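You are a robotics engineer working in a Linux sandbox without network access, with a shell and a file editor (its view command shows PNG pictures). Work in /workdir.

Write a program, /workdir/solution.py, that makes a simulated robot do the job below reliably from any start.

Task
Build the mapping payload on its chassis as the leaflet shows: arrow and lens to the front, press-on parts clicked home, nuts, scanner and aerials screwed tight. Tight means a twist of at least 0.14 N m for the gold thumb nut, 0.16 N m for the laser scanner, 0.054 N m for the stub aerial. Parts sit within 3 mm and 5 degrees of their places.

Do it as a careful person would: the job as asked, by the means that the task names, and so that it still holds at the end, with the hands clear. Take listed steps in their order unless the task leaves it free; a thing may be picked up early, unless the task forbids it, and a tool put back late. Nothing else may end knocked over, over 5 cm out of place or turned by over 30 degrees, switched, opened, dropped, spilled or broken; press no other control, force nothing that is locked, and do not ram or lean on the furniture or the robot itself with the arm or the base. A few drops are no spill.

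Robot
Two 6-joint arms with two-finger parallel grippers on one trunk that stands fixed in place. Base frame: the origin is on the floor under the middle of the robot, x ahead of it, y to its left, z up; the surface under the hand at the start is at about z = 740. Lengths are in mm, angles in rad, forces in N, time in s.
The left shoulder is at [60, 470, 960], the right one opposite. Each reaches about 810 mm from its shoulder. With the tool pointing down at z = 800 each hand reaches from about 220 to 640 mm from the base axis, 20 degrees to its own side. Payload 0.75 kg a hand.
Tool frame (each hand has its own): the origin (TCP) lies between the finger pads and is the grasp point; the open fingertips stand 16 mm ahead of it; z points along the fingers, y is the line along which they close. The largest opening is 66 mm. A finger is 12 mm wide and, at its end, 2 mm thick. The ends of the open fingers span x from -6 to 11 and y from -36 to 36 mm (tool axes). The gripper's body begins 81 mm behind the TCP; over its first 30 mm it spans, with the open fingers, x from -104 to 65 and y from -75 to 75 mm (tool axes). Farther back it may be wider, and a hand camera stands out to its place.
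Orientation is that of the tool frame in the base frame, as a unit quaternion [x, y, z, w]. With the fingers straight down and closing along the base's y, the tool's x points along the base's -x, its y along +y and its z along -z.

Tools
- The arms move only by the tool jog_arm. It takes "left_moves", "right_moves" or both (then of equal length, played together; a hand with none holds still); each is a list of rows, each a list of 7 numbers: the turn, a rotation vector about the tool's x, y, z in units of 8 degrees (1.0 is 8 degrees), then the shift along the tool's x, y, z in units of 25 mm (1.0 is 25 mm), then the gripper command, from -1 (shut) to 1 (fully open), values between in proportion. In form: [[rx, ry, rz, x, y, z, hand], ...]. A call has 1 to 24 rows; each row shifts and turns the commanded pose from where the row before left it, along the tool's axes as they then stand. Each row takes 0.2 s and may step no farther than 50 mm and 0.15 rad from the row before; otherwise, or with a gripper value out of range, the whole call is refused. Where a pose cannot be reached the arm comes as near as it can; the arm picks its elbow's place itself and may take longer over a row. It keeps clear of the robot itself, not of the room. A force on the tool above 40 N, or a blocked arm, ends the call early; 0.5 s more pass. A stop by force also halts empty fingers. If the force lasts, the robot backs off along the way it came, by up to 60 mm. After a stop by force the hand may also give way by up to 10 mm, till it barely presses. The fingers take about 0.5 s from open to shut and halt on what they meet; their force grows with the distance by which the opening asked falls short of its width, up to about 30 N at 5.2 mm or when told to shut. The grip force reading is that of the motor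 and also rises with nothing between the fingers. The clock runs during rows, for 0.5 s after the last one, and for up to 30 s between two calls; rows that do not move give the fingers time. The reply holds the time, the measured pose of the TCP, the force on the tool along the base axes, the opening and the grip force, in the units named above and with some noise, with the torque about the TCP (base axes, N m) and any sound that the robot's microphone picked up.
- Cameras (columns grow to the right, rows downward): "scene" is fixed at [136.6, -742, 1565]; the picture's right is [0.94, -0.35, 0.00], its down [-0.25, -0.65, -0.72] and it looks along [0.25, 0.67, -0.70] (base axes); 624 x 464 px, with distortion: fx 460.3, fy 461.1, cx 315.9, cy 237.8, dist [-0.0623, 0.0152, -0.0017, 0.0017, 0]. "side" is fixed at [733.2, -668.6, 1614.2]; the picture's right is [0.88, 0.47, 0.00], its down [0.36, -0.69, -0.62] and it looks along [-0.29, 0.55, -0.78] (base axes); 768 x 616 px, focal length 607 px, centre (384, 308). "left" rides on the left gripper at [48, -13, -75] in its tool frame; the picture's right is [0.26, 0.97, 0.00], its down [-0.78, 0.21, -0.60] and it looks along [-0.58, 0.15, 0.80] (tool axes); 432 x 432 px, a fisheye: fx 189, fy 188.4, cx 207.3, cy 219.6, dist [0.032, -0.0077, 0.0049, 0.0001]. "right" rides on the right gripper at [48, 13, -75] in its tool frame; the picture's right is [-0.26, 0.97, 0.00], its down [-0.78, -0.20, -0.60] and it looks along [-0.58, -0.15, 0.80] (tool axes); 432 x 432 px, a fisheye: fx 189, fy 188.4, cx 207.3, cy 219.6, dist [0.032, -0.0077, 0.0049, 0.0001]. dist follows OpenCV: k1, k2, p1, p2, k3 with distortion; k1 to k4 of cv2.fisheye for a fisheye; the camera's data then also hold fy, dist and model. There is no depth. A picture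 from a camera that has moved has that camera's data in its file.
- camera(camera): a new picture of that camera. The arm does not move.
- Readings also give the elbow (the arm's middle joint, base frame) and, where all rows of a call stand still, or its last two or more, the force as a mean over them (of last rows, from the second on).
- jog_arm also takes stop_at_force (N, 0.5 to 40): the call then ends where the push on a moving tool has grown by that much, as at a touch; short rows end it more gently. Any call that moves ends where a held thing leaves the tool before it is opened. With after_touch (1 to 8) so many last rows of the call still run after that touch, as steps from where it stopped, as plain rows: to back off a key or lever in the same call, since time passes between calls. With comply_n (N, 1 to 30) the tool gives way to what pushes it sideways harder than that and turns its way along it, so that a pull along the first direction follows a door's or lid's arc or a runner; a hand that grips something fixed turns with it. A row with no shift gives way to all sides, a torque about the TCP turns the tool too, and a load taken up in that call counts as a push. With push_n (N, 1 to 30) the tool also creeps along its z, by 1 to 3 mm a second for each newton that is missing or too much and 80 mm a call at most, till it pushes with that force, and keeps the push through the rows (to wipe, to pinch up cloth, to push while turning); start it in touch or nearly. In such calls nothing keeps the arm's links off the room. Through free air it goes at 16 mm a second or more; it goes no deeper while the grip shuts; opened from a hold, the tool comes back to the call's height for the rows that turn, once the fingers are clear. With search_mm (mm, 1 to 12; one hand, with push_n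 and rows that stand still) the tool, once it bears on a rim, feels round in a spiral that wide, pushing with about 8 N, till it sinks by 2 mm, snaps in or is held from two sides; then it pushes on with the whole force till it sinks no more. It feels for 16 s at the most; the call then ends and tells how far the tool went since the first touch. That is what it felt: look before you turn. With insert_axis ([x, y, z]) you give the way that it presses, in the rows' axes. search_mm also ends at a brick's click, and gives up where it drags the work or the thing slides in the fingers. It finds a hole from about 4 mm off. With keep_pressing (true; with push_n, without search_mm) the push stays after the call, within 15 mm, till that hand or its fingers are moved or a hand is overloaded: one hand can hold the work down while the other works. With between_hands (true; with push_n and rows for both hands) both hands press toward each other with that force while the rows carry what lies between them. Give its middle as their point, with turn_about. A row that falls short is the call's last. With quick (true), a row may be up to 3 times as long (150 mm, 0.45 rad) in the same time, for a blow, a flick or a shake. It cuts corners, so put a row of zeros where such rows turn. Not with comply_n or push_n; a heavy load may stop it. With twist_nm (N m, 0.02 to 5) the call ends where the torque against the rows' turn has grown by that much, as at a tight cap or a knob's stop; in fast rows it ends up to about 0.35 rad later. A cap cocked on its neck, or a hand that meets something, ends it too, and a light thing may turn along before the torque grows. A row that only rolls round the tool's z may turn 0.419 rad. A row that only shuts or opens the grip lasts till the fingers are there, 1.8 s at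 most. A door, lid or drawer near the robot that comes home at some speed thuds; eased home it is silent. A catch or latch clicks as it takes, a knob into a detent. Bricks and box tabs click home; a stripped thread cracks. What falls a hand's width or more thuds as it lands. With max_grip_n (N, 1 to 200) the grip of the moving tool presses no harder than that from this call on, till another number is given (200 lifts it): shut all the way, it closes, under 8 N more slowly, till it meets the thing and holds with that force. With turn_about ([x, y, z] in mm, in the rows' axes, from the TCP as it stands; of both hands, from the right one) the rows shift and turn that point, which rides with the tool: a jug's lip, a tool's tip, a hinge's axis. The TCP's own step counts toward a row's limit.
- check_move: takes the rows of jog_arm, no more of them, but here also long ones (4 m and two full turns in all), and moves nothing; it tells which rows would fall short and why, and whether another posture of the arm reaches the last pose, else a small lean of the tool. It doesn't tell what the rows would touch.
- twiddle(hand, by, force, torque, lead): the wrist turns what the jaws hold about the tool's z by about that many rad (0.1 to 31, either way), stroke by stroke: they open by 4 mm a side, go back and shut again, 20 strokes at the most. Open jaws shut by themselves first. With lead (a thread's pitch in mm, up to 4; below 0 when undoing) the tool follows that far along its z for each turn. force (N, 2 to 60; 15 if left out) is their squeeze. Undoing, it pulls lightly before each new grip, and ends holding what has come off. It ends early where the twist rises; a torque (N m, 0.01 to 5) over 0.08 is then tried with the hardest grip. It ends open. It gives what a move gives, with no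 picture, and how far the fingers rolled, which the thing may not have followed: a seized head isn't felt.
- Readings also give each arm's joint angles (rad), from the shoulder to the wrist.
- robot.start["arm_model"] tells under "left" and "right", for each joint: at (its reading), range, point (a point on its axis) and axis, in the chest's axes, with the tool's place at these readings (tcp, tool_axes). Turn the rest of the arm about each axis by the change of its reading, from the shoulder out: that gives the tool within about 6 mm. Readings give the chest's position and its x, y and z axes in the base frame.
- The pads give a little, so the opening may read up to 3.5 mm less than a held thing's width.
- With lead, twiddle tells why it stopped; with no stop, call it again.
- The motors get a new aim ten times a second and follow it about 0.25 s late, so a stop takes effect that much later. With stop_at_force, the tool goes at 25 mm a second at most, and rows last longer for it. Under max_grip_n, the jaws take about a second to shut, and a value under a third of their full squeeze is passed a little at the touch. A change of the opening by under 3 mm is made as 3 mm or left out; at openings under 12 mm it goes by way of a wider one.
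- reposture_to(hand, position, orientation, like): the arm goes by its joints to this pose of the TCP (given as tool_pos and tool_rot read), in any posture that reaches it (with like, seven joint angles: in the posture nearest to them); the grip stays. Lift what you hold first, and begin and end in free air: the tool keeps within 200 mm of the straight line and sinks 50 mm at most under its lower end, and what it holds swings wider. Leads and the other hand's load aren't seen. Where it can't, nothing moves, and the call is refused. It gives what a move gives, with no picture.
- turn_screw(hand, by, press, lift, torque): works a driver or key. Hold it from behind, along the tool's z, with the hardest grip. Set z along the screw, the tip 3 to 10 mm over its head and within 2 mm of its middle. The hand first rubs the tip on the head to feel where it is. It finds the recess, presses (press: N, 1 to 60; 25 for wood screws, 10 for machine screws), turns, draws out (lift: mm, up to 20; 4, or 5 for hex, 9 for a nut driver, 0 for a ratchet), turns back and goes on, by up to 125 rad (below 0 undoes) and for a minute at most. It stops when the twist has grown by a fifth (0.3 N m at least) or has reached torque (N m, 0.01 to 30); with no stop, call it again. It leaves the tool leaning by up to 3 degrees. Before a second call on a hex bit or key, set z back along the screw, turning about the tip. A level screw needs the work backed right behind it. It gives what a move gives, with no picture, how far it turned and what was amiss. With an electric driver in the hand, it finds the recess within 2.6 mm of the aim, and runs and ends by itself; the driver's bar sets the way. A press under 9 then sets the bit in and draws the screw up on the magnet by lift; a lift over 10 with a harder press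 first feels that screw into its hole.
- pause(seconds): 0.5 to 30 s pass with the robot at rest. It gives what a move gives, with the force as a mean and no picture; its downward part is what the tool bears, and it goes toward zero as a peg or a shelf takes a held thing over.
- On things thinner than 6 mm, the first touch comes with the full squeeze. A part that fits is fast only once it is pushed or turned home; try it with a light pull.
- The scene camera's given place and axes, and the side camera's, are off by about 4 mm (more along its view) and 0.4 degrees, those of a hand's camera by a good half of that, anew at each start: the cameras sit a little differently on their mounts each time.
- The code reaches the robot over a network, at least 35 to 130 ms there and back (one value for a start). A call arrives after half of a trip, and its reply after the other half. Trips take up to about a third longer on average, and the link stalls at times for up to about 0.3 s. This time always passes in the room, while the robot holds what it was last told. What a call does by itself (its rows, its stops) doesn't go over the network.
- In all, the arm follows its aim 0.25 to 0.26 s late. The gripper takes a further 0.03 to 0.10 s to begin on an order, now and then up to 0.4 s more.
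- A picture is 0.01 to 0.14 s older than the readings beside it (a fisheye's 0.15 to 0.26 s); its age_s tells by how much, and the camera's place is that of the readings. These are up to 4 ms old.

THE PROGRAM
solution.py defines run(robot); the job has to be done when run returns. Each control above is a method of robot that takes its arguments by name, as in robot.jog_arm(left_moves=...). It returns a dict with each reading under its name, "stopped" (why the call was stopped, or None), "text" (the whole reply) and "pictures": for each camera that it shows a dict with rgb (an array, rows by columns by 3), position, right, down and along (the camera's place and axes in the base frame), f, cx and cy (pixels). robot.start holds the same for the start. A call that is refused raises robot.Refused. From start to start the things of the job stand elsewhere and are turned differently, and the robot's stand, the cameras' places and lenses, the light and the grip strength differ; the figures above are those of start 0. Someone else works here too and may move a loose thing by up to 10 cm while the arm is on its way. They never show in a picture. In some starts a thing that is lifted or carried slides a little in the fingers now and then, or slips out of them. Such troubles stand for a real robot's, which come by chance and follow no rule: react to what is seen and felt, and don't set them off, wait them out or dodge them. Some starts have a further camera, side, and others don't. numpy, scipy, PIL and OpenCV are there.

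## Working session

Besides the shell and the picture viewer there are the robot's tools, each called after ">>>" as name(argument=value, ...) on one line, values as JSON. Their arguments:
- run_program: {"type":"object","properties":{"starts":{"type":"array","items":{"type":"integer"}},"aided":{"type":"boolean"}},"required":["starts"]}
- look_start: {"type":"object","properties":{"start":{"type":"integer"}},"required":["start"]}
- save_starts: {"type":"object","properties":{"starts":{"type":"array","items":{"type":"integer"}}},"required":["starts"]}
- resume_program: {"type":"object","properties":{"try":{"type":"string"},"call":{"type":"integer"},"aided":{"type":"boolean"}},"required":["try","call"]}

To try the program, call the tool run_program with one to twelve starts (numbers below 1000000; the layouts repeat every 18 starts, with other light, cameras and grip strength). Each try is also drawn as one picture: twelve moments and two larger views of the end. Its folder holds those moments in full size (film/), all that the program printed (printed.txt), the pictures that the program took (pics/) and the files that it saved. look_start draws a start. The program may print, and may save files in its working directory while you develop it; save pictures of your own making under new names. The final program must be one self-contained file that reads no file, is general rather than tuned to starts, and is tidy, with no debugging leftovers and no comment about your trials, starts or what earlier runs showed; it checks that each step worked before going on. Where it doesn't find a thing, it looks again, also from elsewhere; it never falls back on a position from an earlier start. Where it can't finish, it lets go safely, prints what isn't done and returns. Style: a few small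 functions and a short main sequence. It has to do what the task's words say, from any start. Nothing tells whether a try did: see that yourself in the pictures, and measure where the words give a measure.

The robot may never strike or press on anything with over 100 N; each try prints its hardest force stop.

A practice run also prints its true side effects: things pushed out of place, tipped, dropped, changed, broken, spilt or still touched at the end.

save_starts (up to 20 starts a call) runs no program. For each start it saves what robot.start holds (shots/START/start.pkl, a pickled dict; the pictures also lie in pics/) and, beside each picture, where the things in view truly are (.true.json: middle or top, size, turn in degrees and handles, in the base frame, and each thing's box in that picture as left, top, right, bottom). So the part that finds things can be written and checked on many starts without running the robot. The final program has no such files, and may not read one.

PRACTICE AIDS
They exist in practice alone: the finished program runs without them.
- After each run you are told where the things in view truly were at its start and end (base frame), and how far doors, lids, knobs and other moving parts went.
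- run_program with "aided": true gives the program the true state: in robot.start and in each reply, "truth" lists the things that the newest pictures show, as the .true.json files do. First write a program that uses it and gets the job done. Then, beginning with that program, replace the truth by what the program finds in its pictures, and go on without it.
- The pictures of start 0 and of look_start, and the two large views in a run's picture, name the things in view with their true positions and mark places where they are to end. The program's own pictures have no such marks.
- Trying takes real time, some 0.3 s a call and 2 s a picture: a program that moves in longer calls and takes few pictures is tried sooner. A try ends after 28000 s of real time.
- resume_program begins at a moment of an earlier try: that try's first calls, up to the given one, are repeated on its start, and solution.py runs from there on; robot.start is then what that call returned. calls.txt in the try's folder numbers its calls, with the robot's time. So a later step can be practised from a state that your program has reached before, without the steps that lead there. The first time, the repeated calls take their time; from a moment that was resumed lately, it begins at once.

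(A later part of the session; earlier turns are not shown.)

View /workdir/runs/028_start6/film.png

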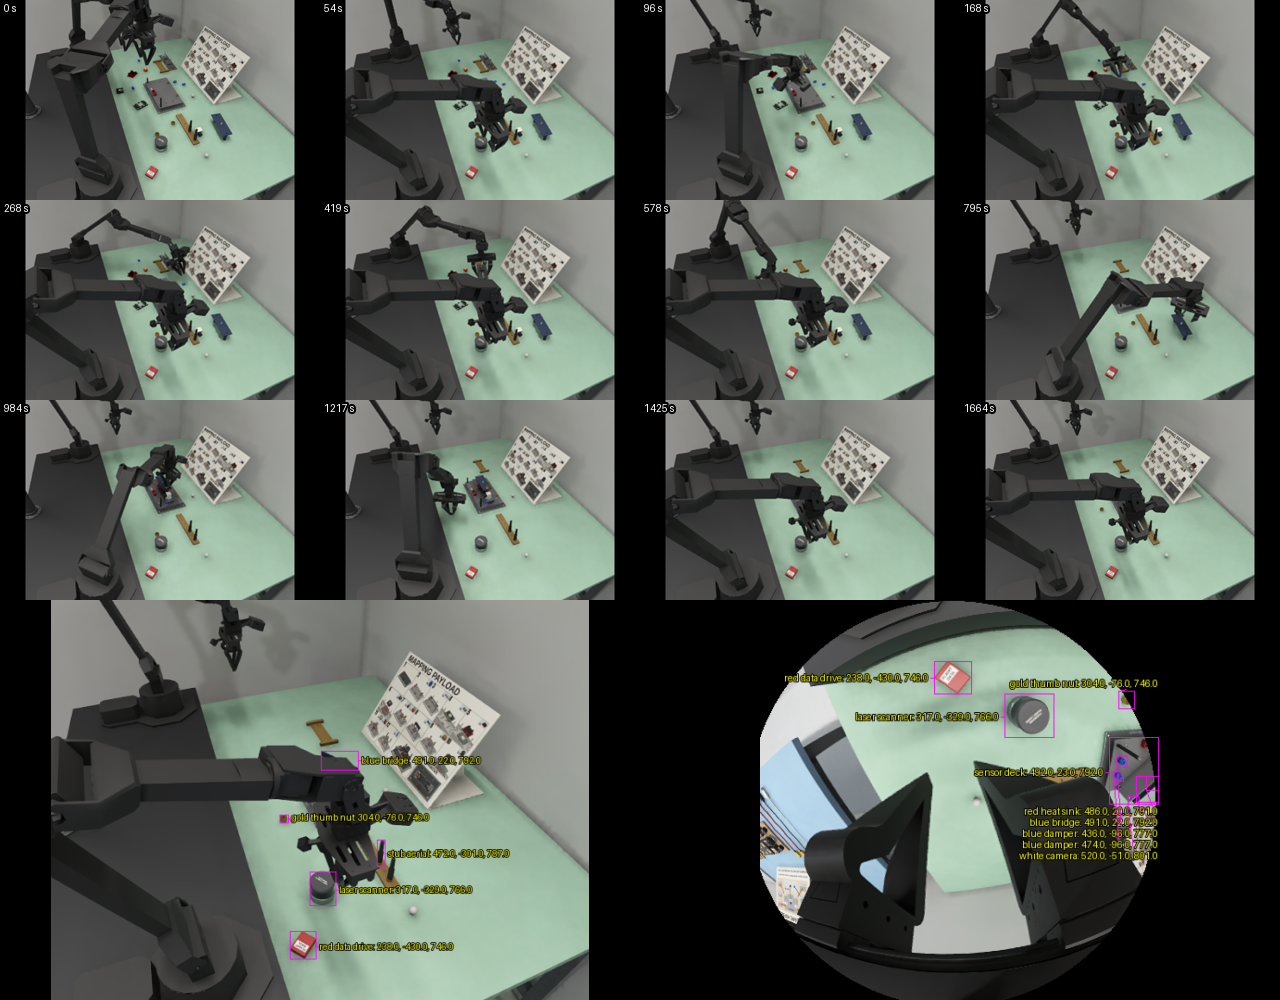

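```bash
cd /workdir && cat src/f_find.py | head -250; wc runs/028_start6/notes.txt
```

```text
# ----------------------------------------------------------------------------
# Finding things: a shape is drawn in many poses and compared with the picture
# ----------------------------------------------------------------------------

Find = collections.namedtuple("Find", "score pose")
STOCK = [["leaflet", "rack", "bridge", "scanner", "deck", "cradle"],
         ["board", "heat sink", "fan", "drive", "motion sensor", "camera"] + ["aerial"] * 2 + ["damper"] * 4 + ["nut"] * 2 + ["marker"] * 2]


def density(colours, paints, shade):
    """The odds of colours (points by anything by 3) for lit paints as against any colour, allowing for shade and gleam."""
    tone = paints[:, :3]
    scatter = (shade ** 2 * tone[:, :, None] * tone[:, None] + (70 * paints[:, 3, None, None]) ** 2
               + (3.5 + 0.025 * norm(tone))[:, None, None] ** 2 * np.eye(3))
    root = np.linalg.cholesky(np.linalg.inv(scatter))
    misfit = (((colours - tone[:, None]).astype(np.float32) @ root.astype(np.float32)) ** 2).sum(-1)
    return np.linalg.det(root)[:, None].astype(np.float32) * 3e5 / (1 + misfit / 6) ** 4.5


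def evidence(own, explained):
    """What a colour tells for a new thing, from its odds for that thing and for what is known."""
    return np.log((0.75 * own + 0.25 + 0.01 * explained) / (1 + 0.1 * explained))


class Sight:
    """A picture, with the odds for each pixel that it shows what is known to be there."""

    def __init__(self, picture, scene):
        self.picture = picture
        self.pixels = np.stack(np.meshgrid(*(np.arange(1, size, 3) for size in picture.rgb.shape[1::-1])), -1)
        self.rays = picture.rays(self.pixels).reshape(-1, 3)
        _, thing, _, _, paint = cast(scene[-2:], picture.pose[:3, 3], self.rays)
        hidden = (thing >= 0) | (paint[:, 3] >= 1) | ~picture.shows(self.pixels, 6).ravel()
        table = density(picture.smooth.reshape(1, -1, 3), np.array([[*(0.9 * np.array(TABLE[:3])), 0.12]]), 0.2)
        self.layers = np.dstack([table.reshape(picture.rgb.shape[:2]), ~self.enlarged(hidden)]).astype(np.float32)
        self.explain(scene[:-2])

    def enlarged(self, mask):
        mask = mask.reshape(self.pixels.shape[:2]).astype(np.uint8)
        return cv2.dilate(cv2.resize(mask, self.picture.rgb.shape[1::-1], interpolation=cv2.INTER_NEAREST), np.ones((5, 5))) > 0

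    def explain(self, scene, hiding=False):
        """Allows for the colours of further things, and for what they may be hiding."""
        _, thing, _, _, paint = cast(scene, self.picture.pose[:3, 3], self.rays)
        for each in np.unique(paint[thing >= 0], axis=0):
            mask = self.enlarged((thing >= 0) & (paint == each).all(1))
            odds = density(self.picture.smooth[mask][None], each[None] * [0.9, 0.9, 0.9, 1], 0.3)[0]
            self.layers[mask, 0] = np.maximum(self.layers[mask, 0], 6 * odds + (3000 if tuple(each) == PRINT else 10))
        if hiding:
            self.layers[self.enlarged(thing >= 0), 1] = 0

    def read(self, points):
        """At each point: the colour, the odds that it is explained, and whether it is open to view."""
        pixels = self.picture.project(points)
        explained, open_to_view = np.moveaxis(self.picture.colours(pixels, self.layers), -1, 0)
        return self.picture.colours(pixels), explained, open_to_view

    def worth(self, points):
        """How well points can be seen: the more the nearer and the steeper."""
        sight = self.picture.pose[:3, 3] - points
        return self.read(points)[2] * (300 * sight[..., 2] / (sight ** 2).sum(-1)) ** 2

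    def match(self, shape, pose, offsets, cells=22):
        """The best of some shifts of a pose; the score is the evidence for the thing, summed over its face in mm2."""
        eye = self.picture.pose[:3, 3]
        ahead = unit(carry(pose, shape.centre) - eye)
        across = unit(np.cross(ahead, pose[:3, np.argmax(shape.high - shape.low)] + 0.01))
        axes = np.array([across, np.cross(ahead, across)])
        corners = carry(pose, shape.points) - eye
        seen = corners @ axes.T / (corners @ ahead)[:, None]
        step = np.sqrt(np.ptp(seen, axis=0).prod()) / cells
        grid = np.stack(np.meshgrid(*(np.arange(a - 2 * step, b + 2.5 * step, step) for a, b in zip(seen.min(0), seen.max(0)))), -1)
        rays = unit(ahead + grid.reshape(-1, 2) @ axes)
        depth, thing, _, normal, paint = cast([(shape, pose)], eye, rays)
        hit = thing == 0
        if not hit.any():
            return Find(-np.inf, pose)
        rim = ~hit & (cv2.dilate(hit.reshape(grid.shape[:2]).astype(np.uint8), np.ones((5, 5))).ravel() > 0)
        points = eye + np.vstack([rays[hit] * depth[hit, None], rays[rim] * depth[hit].mean()])
        colours, explained, open_to_view = self.read(points[:, None] + offsets)
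        count = hit.sum()
        own = density(colours[:count], np.c_[lit(paint, normal), paint[:, 3]][hit], 0.27)
        votes = np.vstack([evidence(own, explained[:count]), np.log((1 + explained[count:]) / (6 + explained[count:]))])
        scores = (votes * open_to_view).sum(0) * (step * depth[hit].mean()) ** 2
        return Find(scores.max(), shift(*offsets[scores.argmax()]) @ pose)


def lattice(reach, count):
    """Level shifts on a square grid."""
    ticks = np.linspace(-reach, reach, count)
    return np.array(list(itertools.product(ticks, ticks, [0])))


@functools.lru_cache(None)
def attitudes(kind):
    """The ways in which a kind can rest on a level spot, the usual one first."""
    shape = SHAPES[kind]
    hull = ConvexHull(shape.points)
    middle = np.average(shape.centres, 0, [ConvexHull(solid.points).volume for solid in shape.solids])
    heights = -(hull.equations[:, :3] @ middle + hull.equations[:, 3])
    found = [LYING.get(kind, np.eye(4))]
    for down in [-UP, *np.eye(3), *-np.eye(3)]:
        near = hull.equations[:, :3] @ down > 0.85
        normal = hull.equations[near, :3][np.argmin(heights[near] - 0.3 * hull.equations[near, :3] @ down)] if near.any() else -found[0][2, :3]
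        period = SYMMETRY.get(kind, 360)
        if all(abs(normal[2] + other[2, 2]) > 0.3 or (period and abs(normal[2]) < 0.95 and abs(wrapped(heading(normal) - heading(-other[2]), period)) > 20)
               for other in found):
            pose = np.eye(4)
            pose[:3, :3] = Rotation.align_vectors([-UP], [normal])[0].as_matrix()
            found.append(shift(z=-carry(pose, shape.points)[:, 2].min()) @ pose)
    return [shift(*-carry(pose, shape.centre)[:2]) @ pose for pose in found]


def from_above(scene, spots):
    """The top of a scene over some spots: its height and its paint."""
    eye = np.array([400, 0, 1e5])
    depth, thing, _, _, paint = cast(scene, eye, unit(np.c_[spots[:, :2], np.full(len(spots), TABLE_Z)] - eye))
    return np.where(thing >= 0, eye[2] - np.sqrt(np.where(thing >= 0, depth, 1e5) ** 2 - norm(spots[:, :2] - eye[:2]) ** 2), TABLE_Z), paint


def suspects(sights, ground, kind, attitude, count):
    """The spots of the ground, a grid of points, where the pictures show most of a kind's colours."""
    shape = SHAPES[kind]
    step = shape.radius / 12
    tops, paints = from_above([(shape, shift(400, 0, TABLE_Z) @ attitude)], lattice(shape.radius, 25) + [400, 0, 0])
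    own = tops > TABLE_Z
    paints, shares = np.unique(paints[own], axis=0, return_counts=True)
    points = ground + (np.median(tops[own]) - TABLE_Z) * UP
    total, weight = np.full(ground.shape[:2], -0.1), np.full(ground.shape[:2], 0.1)
    for sight in sights:
        colours, explained, _ = sight.read(points)
        odd, worth = explained < 300, sight.worth(points)
        odds = np.zeros(odd.shape)
        odds[odd] = shares @ density(np.tile(colours[odd], (len(paints), 1, 1)), paints, 0.27) / shares.sum()
        total += worth * evidence(odds, explained).clip(-1)
        weight += worth
    size = np.sqrt(own.sum()) * step / 4
    scores = cv2.GaussianBlur(total / weight, (0, 0), 0.3 * size)
    peaks = (scores == cv2.dilate(scores, np.ones((int(size) + 3,) * 2))) & (scores > -0.5)
    return ground[peaks][np.argsort(-scores[peaks])[:count]]


def best_sights(sights, point, radius):
    around = (point + lattice(0.6 * radius, 3))[None]
    return sorted(sights, key=lambda sight: -sight.worth(around).mean() ** 0.5 * sight.read(around)[2].mean() ** 3)[:3]


def posed(sights, kind, spot, ways):
    """The pose near a spot of the ground that suits the pictures best; the first way to rest is the likeliest."""
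    shape = SHAPES[kind]
    sights = best_sights(sights, spot + 10 * UP, shape.radius)
    reach, finds = 5 + 0.3 * shape.radius, []
    for way in ways:
        yaws = range(0, (SYMMETRY.get(kind, 360) or 1) if abs(way[2, 2]) > 0.95 else 360, 15)
        rough = [sights[0].match(shape, shift(*spot) @ turn("z", yaw) @ way, lattice(reach, 7), 11) for yaw in yaws]
        for find in best(rough, 4):
            score, pose = sights[0].match(shape, find.pose, lattice(reach / 4, 5))
            score = np.mean([score] + [sight.match(shape, pose, lattice(3, 3)).score for sight in sights[1:]])
            finds.append(Find(score - 0.1 * abs(score) * (way[2, :3] @ ways[0][2, :3] < 0.8), pose))
    return best(finds)[0]


def best(finds, count=1):
    return sorted(finds, key=lambda find: -find.score)[:count]


def candidates(sights, ground, kind, ways, count):
    """The likeliest poses of a kind anywhere on the ground, no two of them in one place."""
    shape, chosen = SHAPES[kind], []
    rough = [posed(sights, kind, spot, ways[:1]) for spot in suspects(sights, ground, kind, ways[0], count + 7)]
    spots = [under(ground, carry(find.pose, shape.centre)) for find in best(rough, count + 2)]
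    for find in best([posed(sights, kind, spot, ways) for spot in spots], len(spots)):
        if all(norm(carry(find.pose, shape.centre) - carry(other.pose, shape.centre)) > 14 for other in chosen):
            chosen.append(find)
    return chosen


def grid_of(low, high):
    return np.stack(np.meshgrid(*(np.arange(a, b, 4.0) for a, b in zip(low, high)), [TABLE_Z], indexing="ij"), -1)[:, :, 0]


def table_edges(sights):
    """The corners of the green table top, as far as it is within reach."""
    spots = grid_of((170, -760), (860, 760))
    green, seen = np.zeros(spots.shape[:2]), np.zeros(spots.shape[:2])
    for sight in sights:
        colours, worth = sight.read(spots)[0], sight.worth(spots)
        green += worth * (1.85 * colours[..., 1] > colours[..., 0] + colours[..., 2])
        seen += worth
    xs, ys = spots[green.sum(1) > 0.25 * seen.sum(1), 0, 0], spots[0, green.sum(0) > 0.25 * seen.sum(0), 1]
    return (xs.min() + 4, ys.min() + 28), (xs.max(), ys.max() - 28)


def ground_of(world, near=(0, 0), reach=np.inf):
    """A grid over the table and over what stands on it."""
    spots = grid_of(*np.clip([np.subtract(near[:2], reach), np.add(near[:2], reach)], *world.table))
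    tops, _ = from_above([(thing.shape, thing.pose) for thing in world.known if not thing.holder], spots.reshape(-1, 3))
    spots[..., 2] = cv2.medianBlur(tops.reshape(spots.shape[:2]).astype(np.float32), 3)
    return spots


def under(ground, point):
    """The spot of the ground under a point."""
    spots = ground.reshape(-1, 3)
    return np.r_[point[:2], spots[norm(spots[:, :2] - point[:2]).argmin(), 2]]


def sights_of(world, pictures):
    sights = []
    for picture in pictures:
        with world.recalled(picture):
            sights.append(Sight(picture, world.scene(picture.hand)))
    return sights


def usual_ways(kind):
    """How a kind rests at the start; the long deck may lie propped on something."""
    props = [shift(z=6), shift(z=12), shift(z=10) @ turn("y", 19), shift(z=10) @ turn("y", -19)] * (kind == "deck")
    return attitudes(kind)[:1] + props


def confirmed(world, sights, thing, pose):
    """Fits a thing that was found at a pose to the best pictures of it; tells how well it fits."""
    propped = thing.kind == "deck" or carry(pose, thing.shape.points)[:, 2].min() > TABLE_Z + 1
    world.reset(thing, pose, spread(5, 4, 5, 7) if propped else spread(4, 0.5, 0.7, 8))
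    qualities = []
    for sight in best_sights(sights, thing.centre, thing.shape.radius):
        with world.recalled(sight.picture):
            qualities.append(world.fit(sight.picture, thing))
    return max(qualities)


def take_stock(world, pictures):
    """Finds all the things in pictures of the whole table, the plainest first, and each on what was found before."""
    sights = sights_of(world, pictures)
    world.table = table_edges(sights)
    for kinds in STOCK:
        ground = ground_of(world)
        for kind, count in collections.Counter(kinds).items():
            finds = candidates(sights, ground, kind, usual_ways(kind), count)
            for find in (finds + [Find(-np.inf, world.chassis.pose)] * count)[:count]:
                thing = world.add(kind, find.pose, spread(1, 1, 1, 1))
                thing.lost = np.isinf(find.score) or confirmed(world, sights, thing, find.pose) < 0.3 and find.score < 0
                for sight in sights:
                    sight.explain([(thing.shape, thing.pose)] * (not thing.lost), hiding=kind == "deck")
  480  6713 34221 runs/028_start6/notes.txt
```

```bash
cd /workdir && cut -c1-200 runs/028_start6/notes.txt | sed -n 1,215p
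```

```text
64 124s stock chassis  [449.56  -2.81 786.38] 
64 124s stock leaflet  [782.84  30.37 873.1 ] 
64 124s stock rack  [ 467.14 -277.09  743.95] 
64 124s stock bridge  [ 610.29 -340.58  766.5 ] TRUE [ 615 -339  767] d[-5 -2 -1] yaw 81(0) tilt 0(0) foot 740
64 124s stock scanner  [ 313.05 -331.5   765.5 ] TRUE [ 317 -329  766] d[-4 -2  0] yaw -58(-30) tilt 0(0) foot 740
64 124s stock deck  [609.2  319.42 772.13] TRUE [616 322 771] d[-7 -3  1] yaw 89(-0) tilt 0(0) foot 740
64 124s stock cradle  [545.76 282.2  745.58] 
64 124s stock board  [303.12 -41.65 748.16] TRUE [308 -38 748] d[-5 -4  0] yaw 19(-1) tilt 0(0) foot 740
64 124s stock heat sink  [335.52 258.54 748.46] TRUE [341 262 749] d[-5 -3 -1] yaw 42(0) tilt 0(0) foot 740
64 124s stock fan  [222.44 116.98 745.2 ] TRUE [228 120 746] d[-6 -3 -1] yaw -96(1) tilt 0(0) foot 740
64 124s stock drive  [ 234.26 -433.16  745.93] TRUE [ 238 -430  746] d[-4 -3  0] yaw -52(1) tilt 90(90) foot 740
64 124s stock motion sensor  [427.95 267.74 749.83] TRUE [434 271 750] d[-6 -3  0] yaw 25(0) tilt 0(0) foot 740
64 124s stock camera  [ 508.01 -324.07  751.06] TRUE [ 513 -322  751] d[-5 -2  0] yaw -97(6) tilt 90(90) foot 740
64 124s stock aerial  [ 467.58 -355.5   786.9 ] TRUE [ 472 -301  787] d[ -4 -55   0] yaw -90(1) tilt 0(0) foot 748
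64 124s stock aerial  [ 467.57 -303.04  787.39] TRUE [ 472 -301  787] d[-4 -2  0] yaw -90(-0) tilt 0(0) foot 748
64 124s stock damper  [560.09  80.98 748.01] TRUE [565  84 748] d[-5 -3  0] yaw 10(2) tilt 90(90) foot 740
64 124s stock damper  [301.59 110.25 748.  ] TRUE [307 114 748] d[-5 -4  0] yaw 92(1) tilt 90(90) foot 740
64 124s stock damper  [599.27  38.   747.99] TRUE [609  41 748] d[-10  -3   0] yaw -172(177) tilt 90(90) foot 740
64 124s stock damper  [420.91 401.66 748.02] TRUE [428 405 748] d[-7 -3  0] yaw 98(2) tilt 90(90) foot 740
64 124s stock nut  [ 416.09 -225.63  746.25] TRUE [ 421 -224  746] d[-5 -2  0] yaw 168(102) tilt 0(0) foot 740
64 124s stock nut  [ 318.91 -264.    746.18] TRUE [ 324 -261  746] d[-5 -3  0] yaw -121(31) tilt 0(0) foot 740
64 124s stock marker  [601.44 -78.77 750.41] 
64 124s stock marker  [ 475.48 -443.71  750.43] 
64 124s CHECKPOINT step0 call 64
70 146s inspect damper 32.74 0.59 TRUE [565  84 748] d[-4 -4  0] yaw 10(1) tilt 90(90) foot 740
70 146s PLAN damper 2.30 left True [ 0.49  0.09 -0.87] [ 0.   -0.87 -0.5 ] [468.81  93.26 766.21]
80 160s at damper left miss [ 0.4  -1.1   1.61] q 0.70
83 163s load 0.62 0.64
83 163s held 0.62 [ 2.16  0.27 -2.41  0.17 -0.92  0.01] gap 11.20 of 16
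86 169s load 0.52 0.49
86 169s look 0.52 0.53 [-3.95  0.81 31.29] TRUE [471 100 808] d[-4 -4  0] yaw 112(68) tilt 1(1) foot 797
88 171s load 0.47 0.50
88 171s look 0.47 0.53 [-8.09 -0.36  8.48] TRUE [468 102 785] d[-5 -4  0] yaw 112(68) tilt 1(1) foot 774
96 179s sweep 0.14 (-2.8 -0.3 5.9) (-2.6 -0.2 5.9) (-2.3 0.0 6.0) (-1.8 0.1 6.0) (0.3 -1.0 4.7) (0.1 -0.9 1.6) False False
97 179s load 0.43 0.46
97 179s look 0.43 0.54 [ 0.25 -0.52  1.29] TRUE [474  97 778] d[-5 -5  0] yaw 111(69) tilt 1(0) foot 767
98 181s push 6 [ 0.25 -0.69 -0.18] [-7.1   3.74 13.11] 0 
99 182s push 9 [ 0.51 -1.   -0.42] [-2.68  2.87 16.05] 0 
100 183s push 12 [ 0.26 -0.79 -0.73] [-5.63  3.99 20.44] 0 
101 185s push 15 [ 0.23 -0.85 -0.79] [-3.45  3.18 23.4 ] 0 
105 189s look 0.57 0.53 [ 0.7  -0.8   1.46] TRUE [474  96 778] d[-5 -4  0] yaw 111(68) tilt 0(1) foot 767
105 189s misfit 1.07 1.46 TRUE [474  96 778] d[-5 -4  0] yaw 111(68) tilt 0(1) foot 767
111 202s push 6 [-0.12 -0.05 -1.06] [-1.72  1.5  16.12] 0 
112 203s push 9 [ 0.    0.12 -1.15] [-1.91  2.2  21.13] 0 
113 205s ** snap 
113 205s push 12 [-1.17  1.07 -1.66] [-5.68  5.2  24.69] 1 
116 208s look 0.47 0.54 [-0.15 -0.23  0.01] TRUE [474  96 777] d[-5 -3  0] yaw 109(71) tilt 0(0) foot 766
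116 208s CHECKPOINT step1 call 116
121 220s inspect damper 34.99 0.64 TRUE [307 114 748] d[-4 -4  0] yaw 92(1) tilt 90(90) foot 740
121 220s PLAN damper 1.39 left True [-0.02  0.5  -0.87] [ 0.   -0.87 -0.5 ] [431.42  92.56 766.26]
131 232s at damper left miss [0.64 1.51 1.72] q 0.69
134 236s load 0.63 0.65
134 236s held 0.63 [ 1.38  0.32 -2.73 -0.03 -0.25  0.35] gap 11.20 of 16
137 242s load 0.36 0.39
137 242s look 0.36 0.55 [-7.06  0.1  26.29] TRUE [431 102 803] d[-4 -5  0] yaw 70(110) tilt 1(1) foot 792
139 244s load 0.42 0.40
139 244s look 0.42 0.56 [-5.64  0.5  14.02] TRUE [433 101 791] d[-5 -4  0] yaw 71(109) tilt 0(1) foot 780
147 252s sweep -0.32 (-2.5 0.7 6.3) (-2.6 0.6 6.3) (-2.4 0.7 6.0) (-1.3 0.7 5.9) (-0.5 -0.5 4.9) (0.1 -0.6 1.4) False False
148 252s load 0.45 0.44
148 252s look 0.45 0.54 [ 0.76 -0.89  1.03] TRUE [436  96 778] d[-5 -5  0] yaw 71(109) tilt 1(1) foot 767
149 253s push 6 [-0.22  0.23 -0.16] [-7.01  5.07 14.1 ] 1 
150 255s ** snap 
150 255s push 9 [-0.47  0.4  -0.94] [-7.13  3.9  17.31] 2 
154 259s look 0.58 0.54 [ 0.25 -0.46  0.43] TRUE [436  96 777] d[-5 -4  0] yaw 70(110) tilt 0(0) foot 766
154 259s misfit 0.52 0.43 TRUE [436  96 777] d[-5 -4  0] yaw 70(110) tilt 0(0) foot 766
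155 259s look 0.59 0.54 [ 0.01 -0.16  0.51] TRUE [436  96 777] d[-5 -4  0] yaw 70(110) tilt 0(0) foot 766
155 259s CHECKPOINT step2 call 155
159 268s inspect damper 29.68 0.59 TRUE [609  41 748] d[-3 -4  0] yaw -172(-0) tilt 90(90) foot 740
159 268s PLAN damper 8.14 left False [ 0.32 -0.56 -0.77] [-0.32 -0.56 -0.77] [293.51  48.35 747.97]
167 276s at damper left miss [ 0.09 -0.2   0.55] q 0.43
170 279s load 0.34 0.37
170 279s held 0.34 [-0.29  0.22 -0.89  0.43  0.7   0.43] gap 18.00 of 23.39
172 284s load 0.23 0.37
175 288s set down [-0.32 -0.92  3.25 -0.25  0.13  0.13]
179 292s lies 0.49 TRUE [307  46 748] d[-6 -6  0] yaw -126(-92) tilt 90(90) foot 738
179 292s PLAN damper 1.91 right True [-0.34  0.26 -0.9 ] [ 0.23  0.88 -0.42] [469.83 -99.6  766.05]
190 312s at damper right miss [-1.21 -0.15  0.08] q 0.68
193 315s load 0.64 0.65
193 315s held 0.64 [ 4.58  0.    1.46 -0.5  -0.94  0.83] gap 11.20 of 16
196 323s load 0.57 0.60
196 323s look 0.57 0.61 [-5.15 -0.45 33.83] TRUE [471 -99 810] d[-4 -4  0] yaw -87(72) tilt 2(0) foot 799
198 325s load 0.51 0.45
198 325s look 0.51 0.57 [-7.73  0.13 12.7 ] TRUE [ 469 -100  790] d[-4 -4 -1] yaw -88(73) tilt 2(1) foot 778
205 332s sweep 0.50 (-2.5 0.1 6.2) (-2.3 0.2 6.3) (-1.5 0.0 5.0) (-0.8 -0.5 4.8) (-0.5 -0.4 1.8) False False
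206 332s load 0.48 0.49
206 332s look 0.48 0.55 [-1.4  -0.49  1.36] TRUE [474 -96 778] d[-4 -4  0] yaw -88(73) tilt 0(0) foot 767
207 333s push 6 [0.84 0.25 0.13] [-5.69 -5.17 13.63] 2 
208 335s push 9 [ 0.93  0.17 -0.1 ] [-5.64 -4.09 17.54] 2 
209 336s ** snap 
209 336s push 12 [ 0.83 -0.4  -1.24] [-5.71 -5.31 20.64] 3 
213 340s look 0.59 0.60 [-1.04 -0.38  0.69] TRUE [474 -96 777] d[-4 -4  0] yaw -88(73) tilt 0(1) foot 766
213 340s misfit 1.41 0.69 TRUE [474 -96 777] d[-4 -4  0] yaw -88(73) tilt 0(1) foot 766
214 340s look 0.58 0.60 [-0.02  0.09  0.28] TRUE [474 -96 777] d[-4 -3  0] yaw -88(73) tilt 0(0) foot 766
214 340s CHECKPOINT step3 call 214
219 352s inspect damper 34.59 0.67 TRUE [428 405 748] d[-6 -2  0] yaw 98(0) tilt 90(90) foot 740
219 352s PLAN damper 2.22 left True [-0.07  0.49 -0.87] [ 0.61 -0.61 -0.5 ] [432.38 -99.13 766.07]
229 364s at damper left miss [ 0.67 -0.52  1.98] q 0.69
232 367s load 0.61 0.61
232 367s held 0.61 [ 2.06  0.26 -1.92  0.14  0.08 -0.04] gap 11.20 of 16
235 375s load 0.50 0.51
235 375s look 0.50 0.61 [-7.66 -1.33 24.5 ] TRUE [430 -89 802] d[-3 -5 -1] yaw 117(108) tilt 1(1) foot 791
237 377s load 0.51 0.51
237 377s look 0.51 0.52 [-5.39 -0.97 13.68] TRUE [431 -91 791] d[-2 -5 -1] yaw 116(109) tilt 1(1) foot 780
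245 385s sweep -0.38 (-2.8 1.0 5.7) (-2.8 1.0 5.7) (-1.7 0.5 5.5) (-0.4 0.4 5.0) (-0.2 0.4 4.7) (0.8 0.2 1.1) False False
246 385s load 0.46 0.46
246 385s look 0.46 0.54 [1.46 0.27 1.4 ] TRUE [436 -96 778] d[-2 -5  0] yaw 117(108) tilt 1(0) foot 767
247 387s push 6 [-0.16  0.16  0.17] [-2.98  6.04 12.93] 3 
248 388s push 9 [-0.03 -0.05 -0.02] [-3.23  5.58 16.19] 3 
249 390s ** snap 
249 390s push 12 [ 0.37 -0.08 -1.02] [-3.62  6.38 19.3 ] 4 
253 394s look 0.61 0.67 [ 0.96  0.38 -0.05] TRUE [436 -96 777] d[-3 -4  0] yaw 116(109) tilt 0(1) foot 766
253 394s misfit 1.04 -0.05 TRUE [436 -96 777] d[-3 -4  0] yaw 116(109) tilt 0(1) foot 766
254 394s look 0.61 0.67 [0.03 0.06 0.19] TRUE [436 -96 777] d[-3 -4  0] yaw 116(109) tilt 0(0) foot 766
254 394s CHECKPOINT step4 call 254
258 402s inspect deck 18.81 0.61 TRUE [616 322 771] d[-5 -3  1] yaw 89(0) tilt 0(0) foot 740
258 402s PLAN deck 1.68 left True [ 0.    0.18 -0.98] [ 0.   -0.17 -0.98] [451.45  -3.93 782.18]
264 410s at deck left miss [-0.05  0.91  0.47] q 0.55
267 414s load 0.58 0.58
267 414s held 0.58 [ 0.68  0.11 -0.04 -0.12  0.09  0.06] gap 57.50 of 58
270 421s load 0.58 0.58
270 421s look 0.58 0.55 [-5.17 -0.96 28.88] TRUE [451   3 841] d[-4 -4  1] yaw -90(0) tilt 0(0) foot 810
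272 423s load 0.60 0.59
272 423s look 0.60 0.50 [-5.84  0.54 12.79] TRUE [452   5 825] d[-4 -4  1] yaw -90(0) tilt 1(0) foot 793
278 429s sweep 0.11 (-3.3 0.1 7.3) (-3.3 0.1 7.3) (-3.3 0.1 7.3) (-1.4 -0.0 2.8) False False
280 432s sink [-1.74 -0.05  1.6 ] [ 4.53 -6.22 -4.65]
281 432s load 0.59 0.59
281 432s look 0.59 0.54 [-0.84  0.04  1.32] TRUE [454   1 814] d[-3 -4  0] yaw -90(0) tilt 1(0) foot 782
282 433s push 6 [-0.45  0.54 -0.12] [ 11.62 -14.06   1.71] 4 
286 437s look 0.61 0.54 [-0.55 -0.09  1.7 ] TRUE [455   1 814] d[-4 -4  1] yaw -90(0) tilt 0(0) foot 782
286 437s misfit 0.78 1.81 TRUE [455   1 814] d[-4 -4  1] yaw -90(0) tilt 0(0) foot 782
287 437s look 0.61 0.55 [-0.56 -0.27  0.48] TRUE [455   1 814] d[-4 -4 -1] yaw -90(0) tilt 0(0) foot 782
287 437s CHECKPOINT step5 call 287
292 450s inspect board 44.01 0.62 TRUE [308 -38 748] d[-3 -5  0] yaw 19(-0) tilt 0(1) foot 740
292 450s PLAN board 2.74 right True [ 0.07  0.03 -1.  ] [-0.    0.09 -1.  ] [450.67  -3.38 785.63]
305 472s at board right miss [-1.36 -0.41  0.01] q 0.66
308 475s load 0.66 0.66
308 475s held 0.66 [-0.22 -0.28  0.22  0.13 -0.1   0.17] gap 44.20 of 45
310 480s load 0.63 0.63
310 480s look 0.63 0.64 [-6.15  0.95 32.13] TRUE [450  -4 825] d[-4 -3  1] yaw 90(0) tilt 1(1) foot 817
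312 482s load 0.61 0.62
312 482s look 0.61 0.62 [-7.05  0.07 11.39] TRUE [450  -5 805] d[-4 -3  0] yaw 90(-0) tilt 0(0) foot 796
319 488s sweep 0.06 (-2.3 -0.4 6.0) (-2.3 -0.4 6.0) (-2.2 -0.4 5.9) (-1.7 -0.5 5.7) (-0.6 -0.3 2.1) False False
320 488s load 0.63 0.63
320 488s look 0.63 0.62 [-0.54  0.12  2.36] TRUE [454   0 796] d[-3 -3  0] yaw 90(-0) tilt 0(0) foot 787
321 490s push 6 [ 0.52 -0.08 -0.48] [ 0.97  0.93 10.81] 4 
322 492s push 9 [ 0.31  0.09 -1.1 ] [-6.47 -6.17 13.36] 4 
323 493s push 12 [ 0.43  0.13 -1.26] [ 6.83  6.86 20.76] 4 
324 494s ** snap 
324 494s push 15 [ 0.79  0.06 -1.94] [-1.67 -1.29 20.98] 5 
328 498s look 0.65 0.60 [-0.11  0.01  1.5 ] TRUE [455   0 795] d[-4 -3  0] yaw 90(-0) tilt 0(0) foot 786
328 498s misfit 0.32 1.53 TRUE [455   0 795] d[-4 -3  0] yaw 90(-0) tilt 0(0) foot 786
329 498s look 0.64 0.60 [0.06 0.17 0.44] TRUE [455   0 795] d[-4 -3 -1] yaw 90(-0) tilt 0(0) foot 786
329 498s CHECKPOINT step6 call 329
335 513s inspect heat sink -11.10 0 TRUE [325 335 749] d[ 12 -77  -1] yaw 46(-4) tilt 0(0) foot 740
341 521s search heat sink 160 35.79 [320.1  332.05 740.  ]
345 527s inspect heat sink 36.60 0.47 TRUE [325 335 749] d[-5 -3 -1] yaw 46(0) tilt 0(0) foot 740
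345 527s PLAN heat sink 0.66 left True [-0.23 -0.25 -0.94] [-0.   -0.34 -0.94] [450.85  -2.93 795.2 ]
351 536s at heat sink left miss [ 0.83 -0.1  -0.54] q 0.46
354 540s load 0.47 0.47
354 540s held 0.47 [ 0.12  0.18 -0.66  0.14  0.16 -0.08] gap 44.20 of 42
356 546s load 0.43 0.43
356 546s look 0.43 0.63 [-6.02 -2.09 32.16] TRUE [449   4 836] d[-3 -4  0] yaw 90(-0) tilt 1(1) foot 827
358 547s load 0.46 0.47
358 547s look 0.46 0.51 [-5.14 -0.6  16.35] TRUE [451   4 820] d[-4 -4  0] yaw 90(-0) tilt 1(1) foot 811
362 552s sweep 0.34 (-1.3 -0.1 4.2) (-1.5 -0.3 3.2) False False
364 554s sink [-0.8   0.02  0.85] [-7.04  8.11  5.67]
365 554s load 0.43 0.45
365 554s look 0.43 0.44 [-0.05 -0.25  0.55] TRUE [455   0 805] d[-4 -3  0] yaw 90(-0) tilt 0(0) foot 796
366 556s push 6 [-0.25  0.39 -0.02] [-5.39  6.37 11.72] 5 
370 560s look 0.44 0.39 [ 0.61 -0.07  0.06] TRUE [455   0 805] d[-4 -4 -1] yaw 90(-0) tilt 0(1) foot 796
370 560s misfit 0.65 0.74 TRUE [455   0 805] d[-4 -4 -1] yaw 90(-0) tilt 0(1) foot 796
371 560s look 0.41 0.40 [ 0.37 -0.1  -0.04] TRUE [455   0 805] d[-4 -3 -1] yaw 90(-0) tilt 0(0) foot 796
371 560s CHECKPOINT step7 call 371
376 570s inspect fan 70.96 0.78 TRUE [228 120 746] d[-4 -3 -1] yaw -96(0) tilt 0(0) foot 740
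376 570s PLAN fan 1.36 left True [-0.42  0.05 -0.91] [-0.   -0.42 -0.91] [451.01  -3.43 809.19]
386 580s at fan left miss [0.03 0.18 1.25] q 0.74
389 583s load 0.68 0.68
389 583s held 0.68 [ 0.59  0.13 -0.3   0.26  0.53  0.3 ] gap 38.80 of 40
391 589s load 0.55 0.55
391 589s look 0.55 0.33 [-8.35  0.13 24.81] TRUE [450   6 839] d[-4 -3  0] yaw 0(-0) tilt 1(1) foot 833
393 591s load 0.48 0.50
393 591s look 0.48 0.30 [-5.84  0.37 11.18] TRUE [451   5 825] d[-3 -4  0] yaw 0(-0) tilt 1(0) foot 819
406 602s sweep -0.43 (-1.1 0.9 3.5) (-1.1 0.8 3.6) (-1.2 0.8 3.6) (-0.9 0.7 3.6) (-0.3 0.7 3.6) (-0.1 0.5 3.6) (0.9 0.5 3.3) (0.9 0.5 3.3) (1.3 0.7 3.3) (1.3 0.7 3.2) (1.4 0.7 3.2) False False
409 605s load 0.41 0.41
409 605s look 0.41 0.36 [-2.67  1.92 16.02] TRUE [455   3 830] d[-4 -3  0] yaw 0(0) tilt 1(1) foot 824
419 614s sweep 1.30 (-2.7 3.3 5.9) (-2.7 3.4 5.9) (-2.7 3.3 5.8) (-2.4 3.1 5.8) (-1.8 3.1 5.8) (-1.0 3.1 5.7) (-0.4 2.8 5.6) (0.8 0.7 3.1) False False
421 617s sink [0.25 0.63 3.13] [ 3.44 -4.2  -0.74]
422 617s load 0.47 0.49
422 617s look 0.47 0.51 [0.67 0.31 3.01] TRUE [456  -1 817] d[-4 -3  0] yaw 0(0) tilt 1(0) foot 811
423 619s push 6 [-0.75  0.93 -0.04] [  9.4  -10.4    2.76] 5 
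424 620s push 9 [-0.9   0.9   0.02] [ 5.72 -6.95  3.92] 5 
425 622s push 12 [-0.83  0.96 -0.05] [ 7.58 -9.38  9.73] 5 
426 623s push 15 [-1.24  1.15  0.13] [ 2.98 -3.84 10.16] 5 
430 626s look 0.42 0.46 [0.15 0.72 2.66] TRUE [456   0 817] d[-4 -3  0] yaw 0(-0) tilt 0(1) foot 811
430 626s misfit 0.82 2.92 TRUE [456   0 817] d[-4 -3  0] yaw 0(-0) tilt 0(1) foot 811
438 647s push 6 [-0.07  0.08 -0.53] [ 0.39  0.23 15.04] 5 
439 648s push 9 [-0.41  0.15 -0.62] [-1.44 -2.68 16.9 ] 5 
440 650s ** snap 
440 650s push 12 [-0.4  -0.21 -1.74] [ 1.55  1.56 23.7 ] 6 
443 652s look 0.00 0.00 [0. 0. 0.] TRUE [456   0 816] d[-5 -4 -2] yaw 0(-0) tilt 0(0) foot 810
443 652s CHECKPOINT step8 call 443
448 662s inspect camera 29.63 0.70 TRUE [ 513 -322  751] d[-4 -3  0] yaw -97(6) tilt 90(90) foot 740
448 662s PLAN camera 7.03 right False [-0.09  0.01 -1.  ] [-0.01 -0.09 -1.  ] [291.98 -65.13 750.89]
454 668s at camera right miss [ 0.    0.13 -0.41] q 0.63
457 672s load 0.58 0.58
457 672s held 0.58 [-0.32 -0.42 -0.48 -0.59 -0.89  0.06] gap 38.80 of 40.40
459 677s load 0.59 0.60
462 681s set down [ 0.    2.5   0.4   0.46 -0.03  0.14]
466 686s lies 0.70 TRUE [303 -73 751] d[-3 -4  0] yaw -7(7) tilt 90(90) foot 740
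466 686s PLAN camera 3.26 right True [-0.    0.77 -0.64] [-0.    0.64 -0.76] [451.11 -81.18 785.29]
476 699s at camera right miss [-1.1  -0.48 -0.66] q 0.40
479 703s load 0.51 0.52
479 703s held 0.51 [-0.73 -0.29 -0.3  -0.49 -0.34  0.27] gap 38.80 of 40.40
482 712s load 0.63 0.65
482 712s look 0.63 0.63 [-7.56  1.69 29.79] TRUE [441 -82 829] d[-4 -4  1] yaw -89(-1) tilt 1(1) foot 814
```

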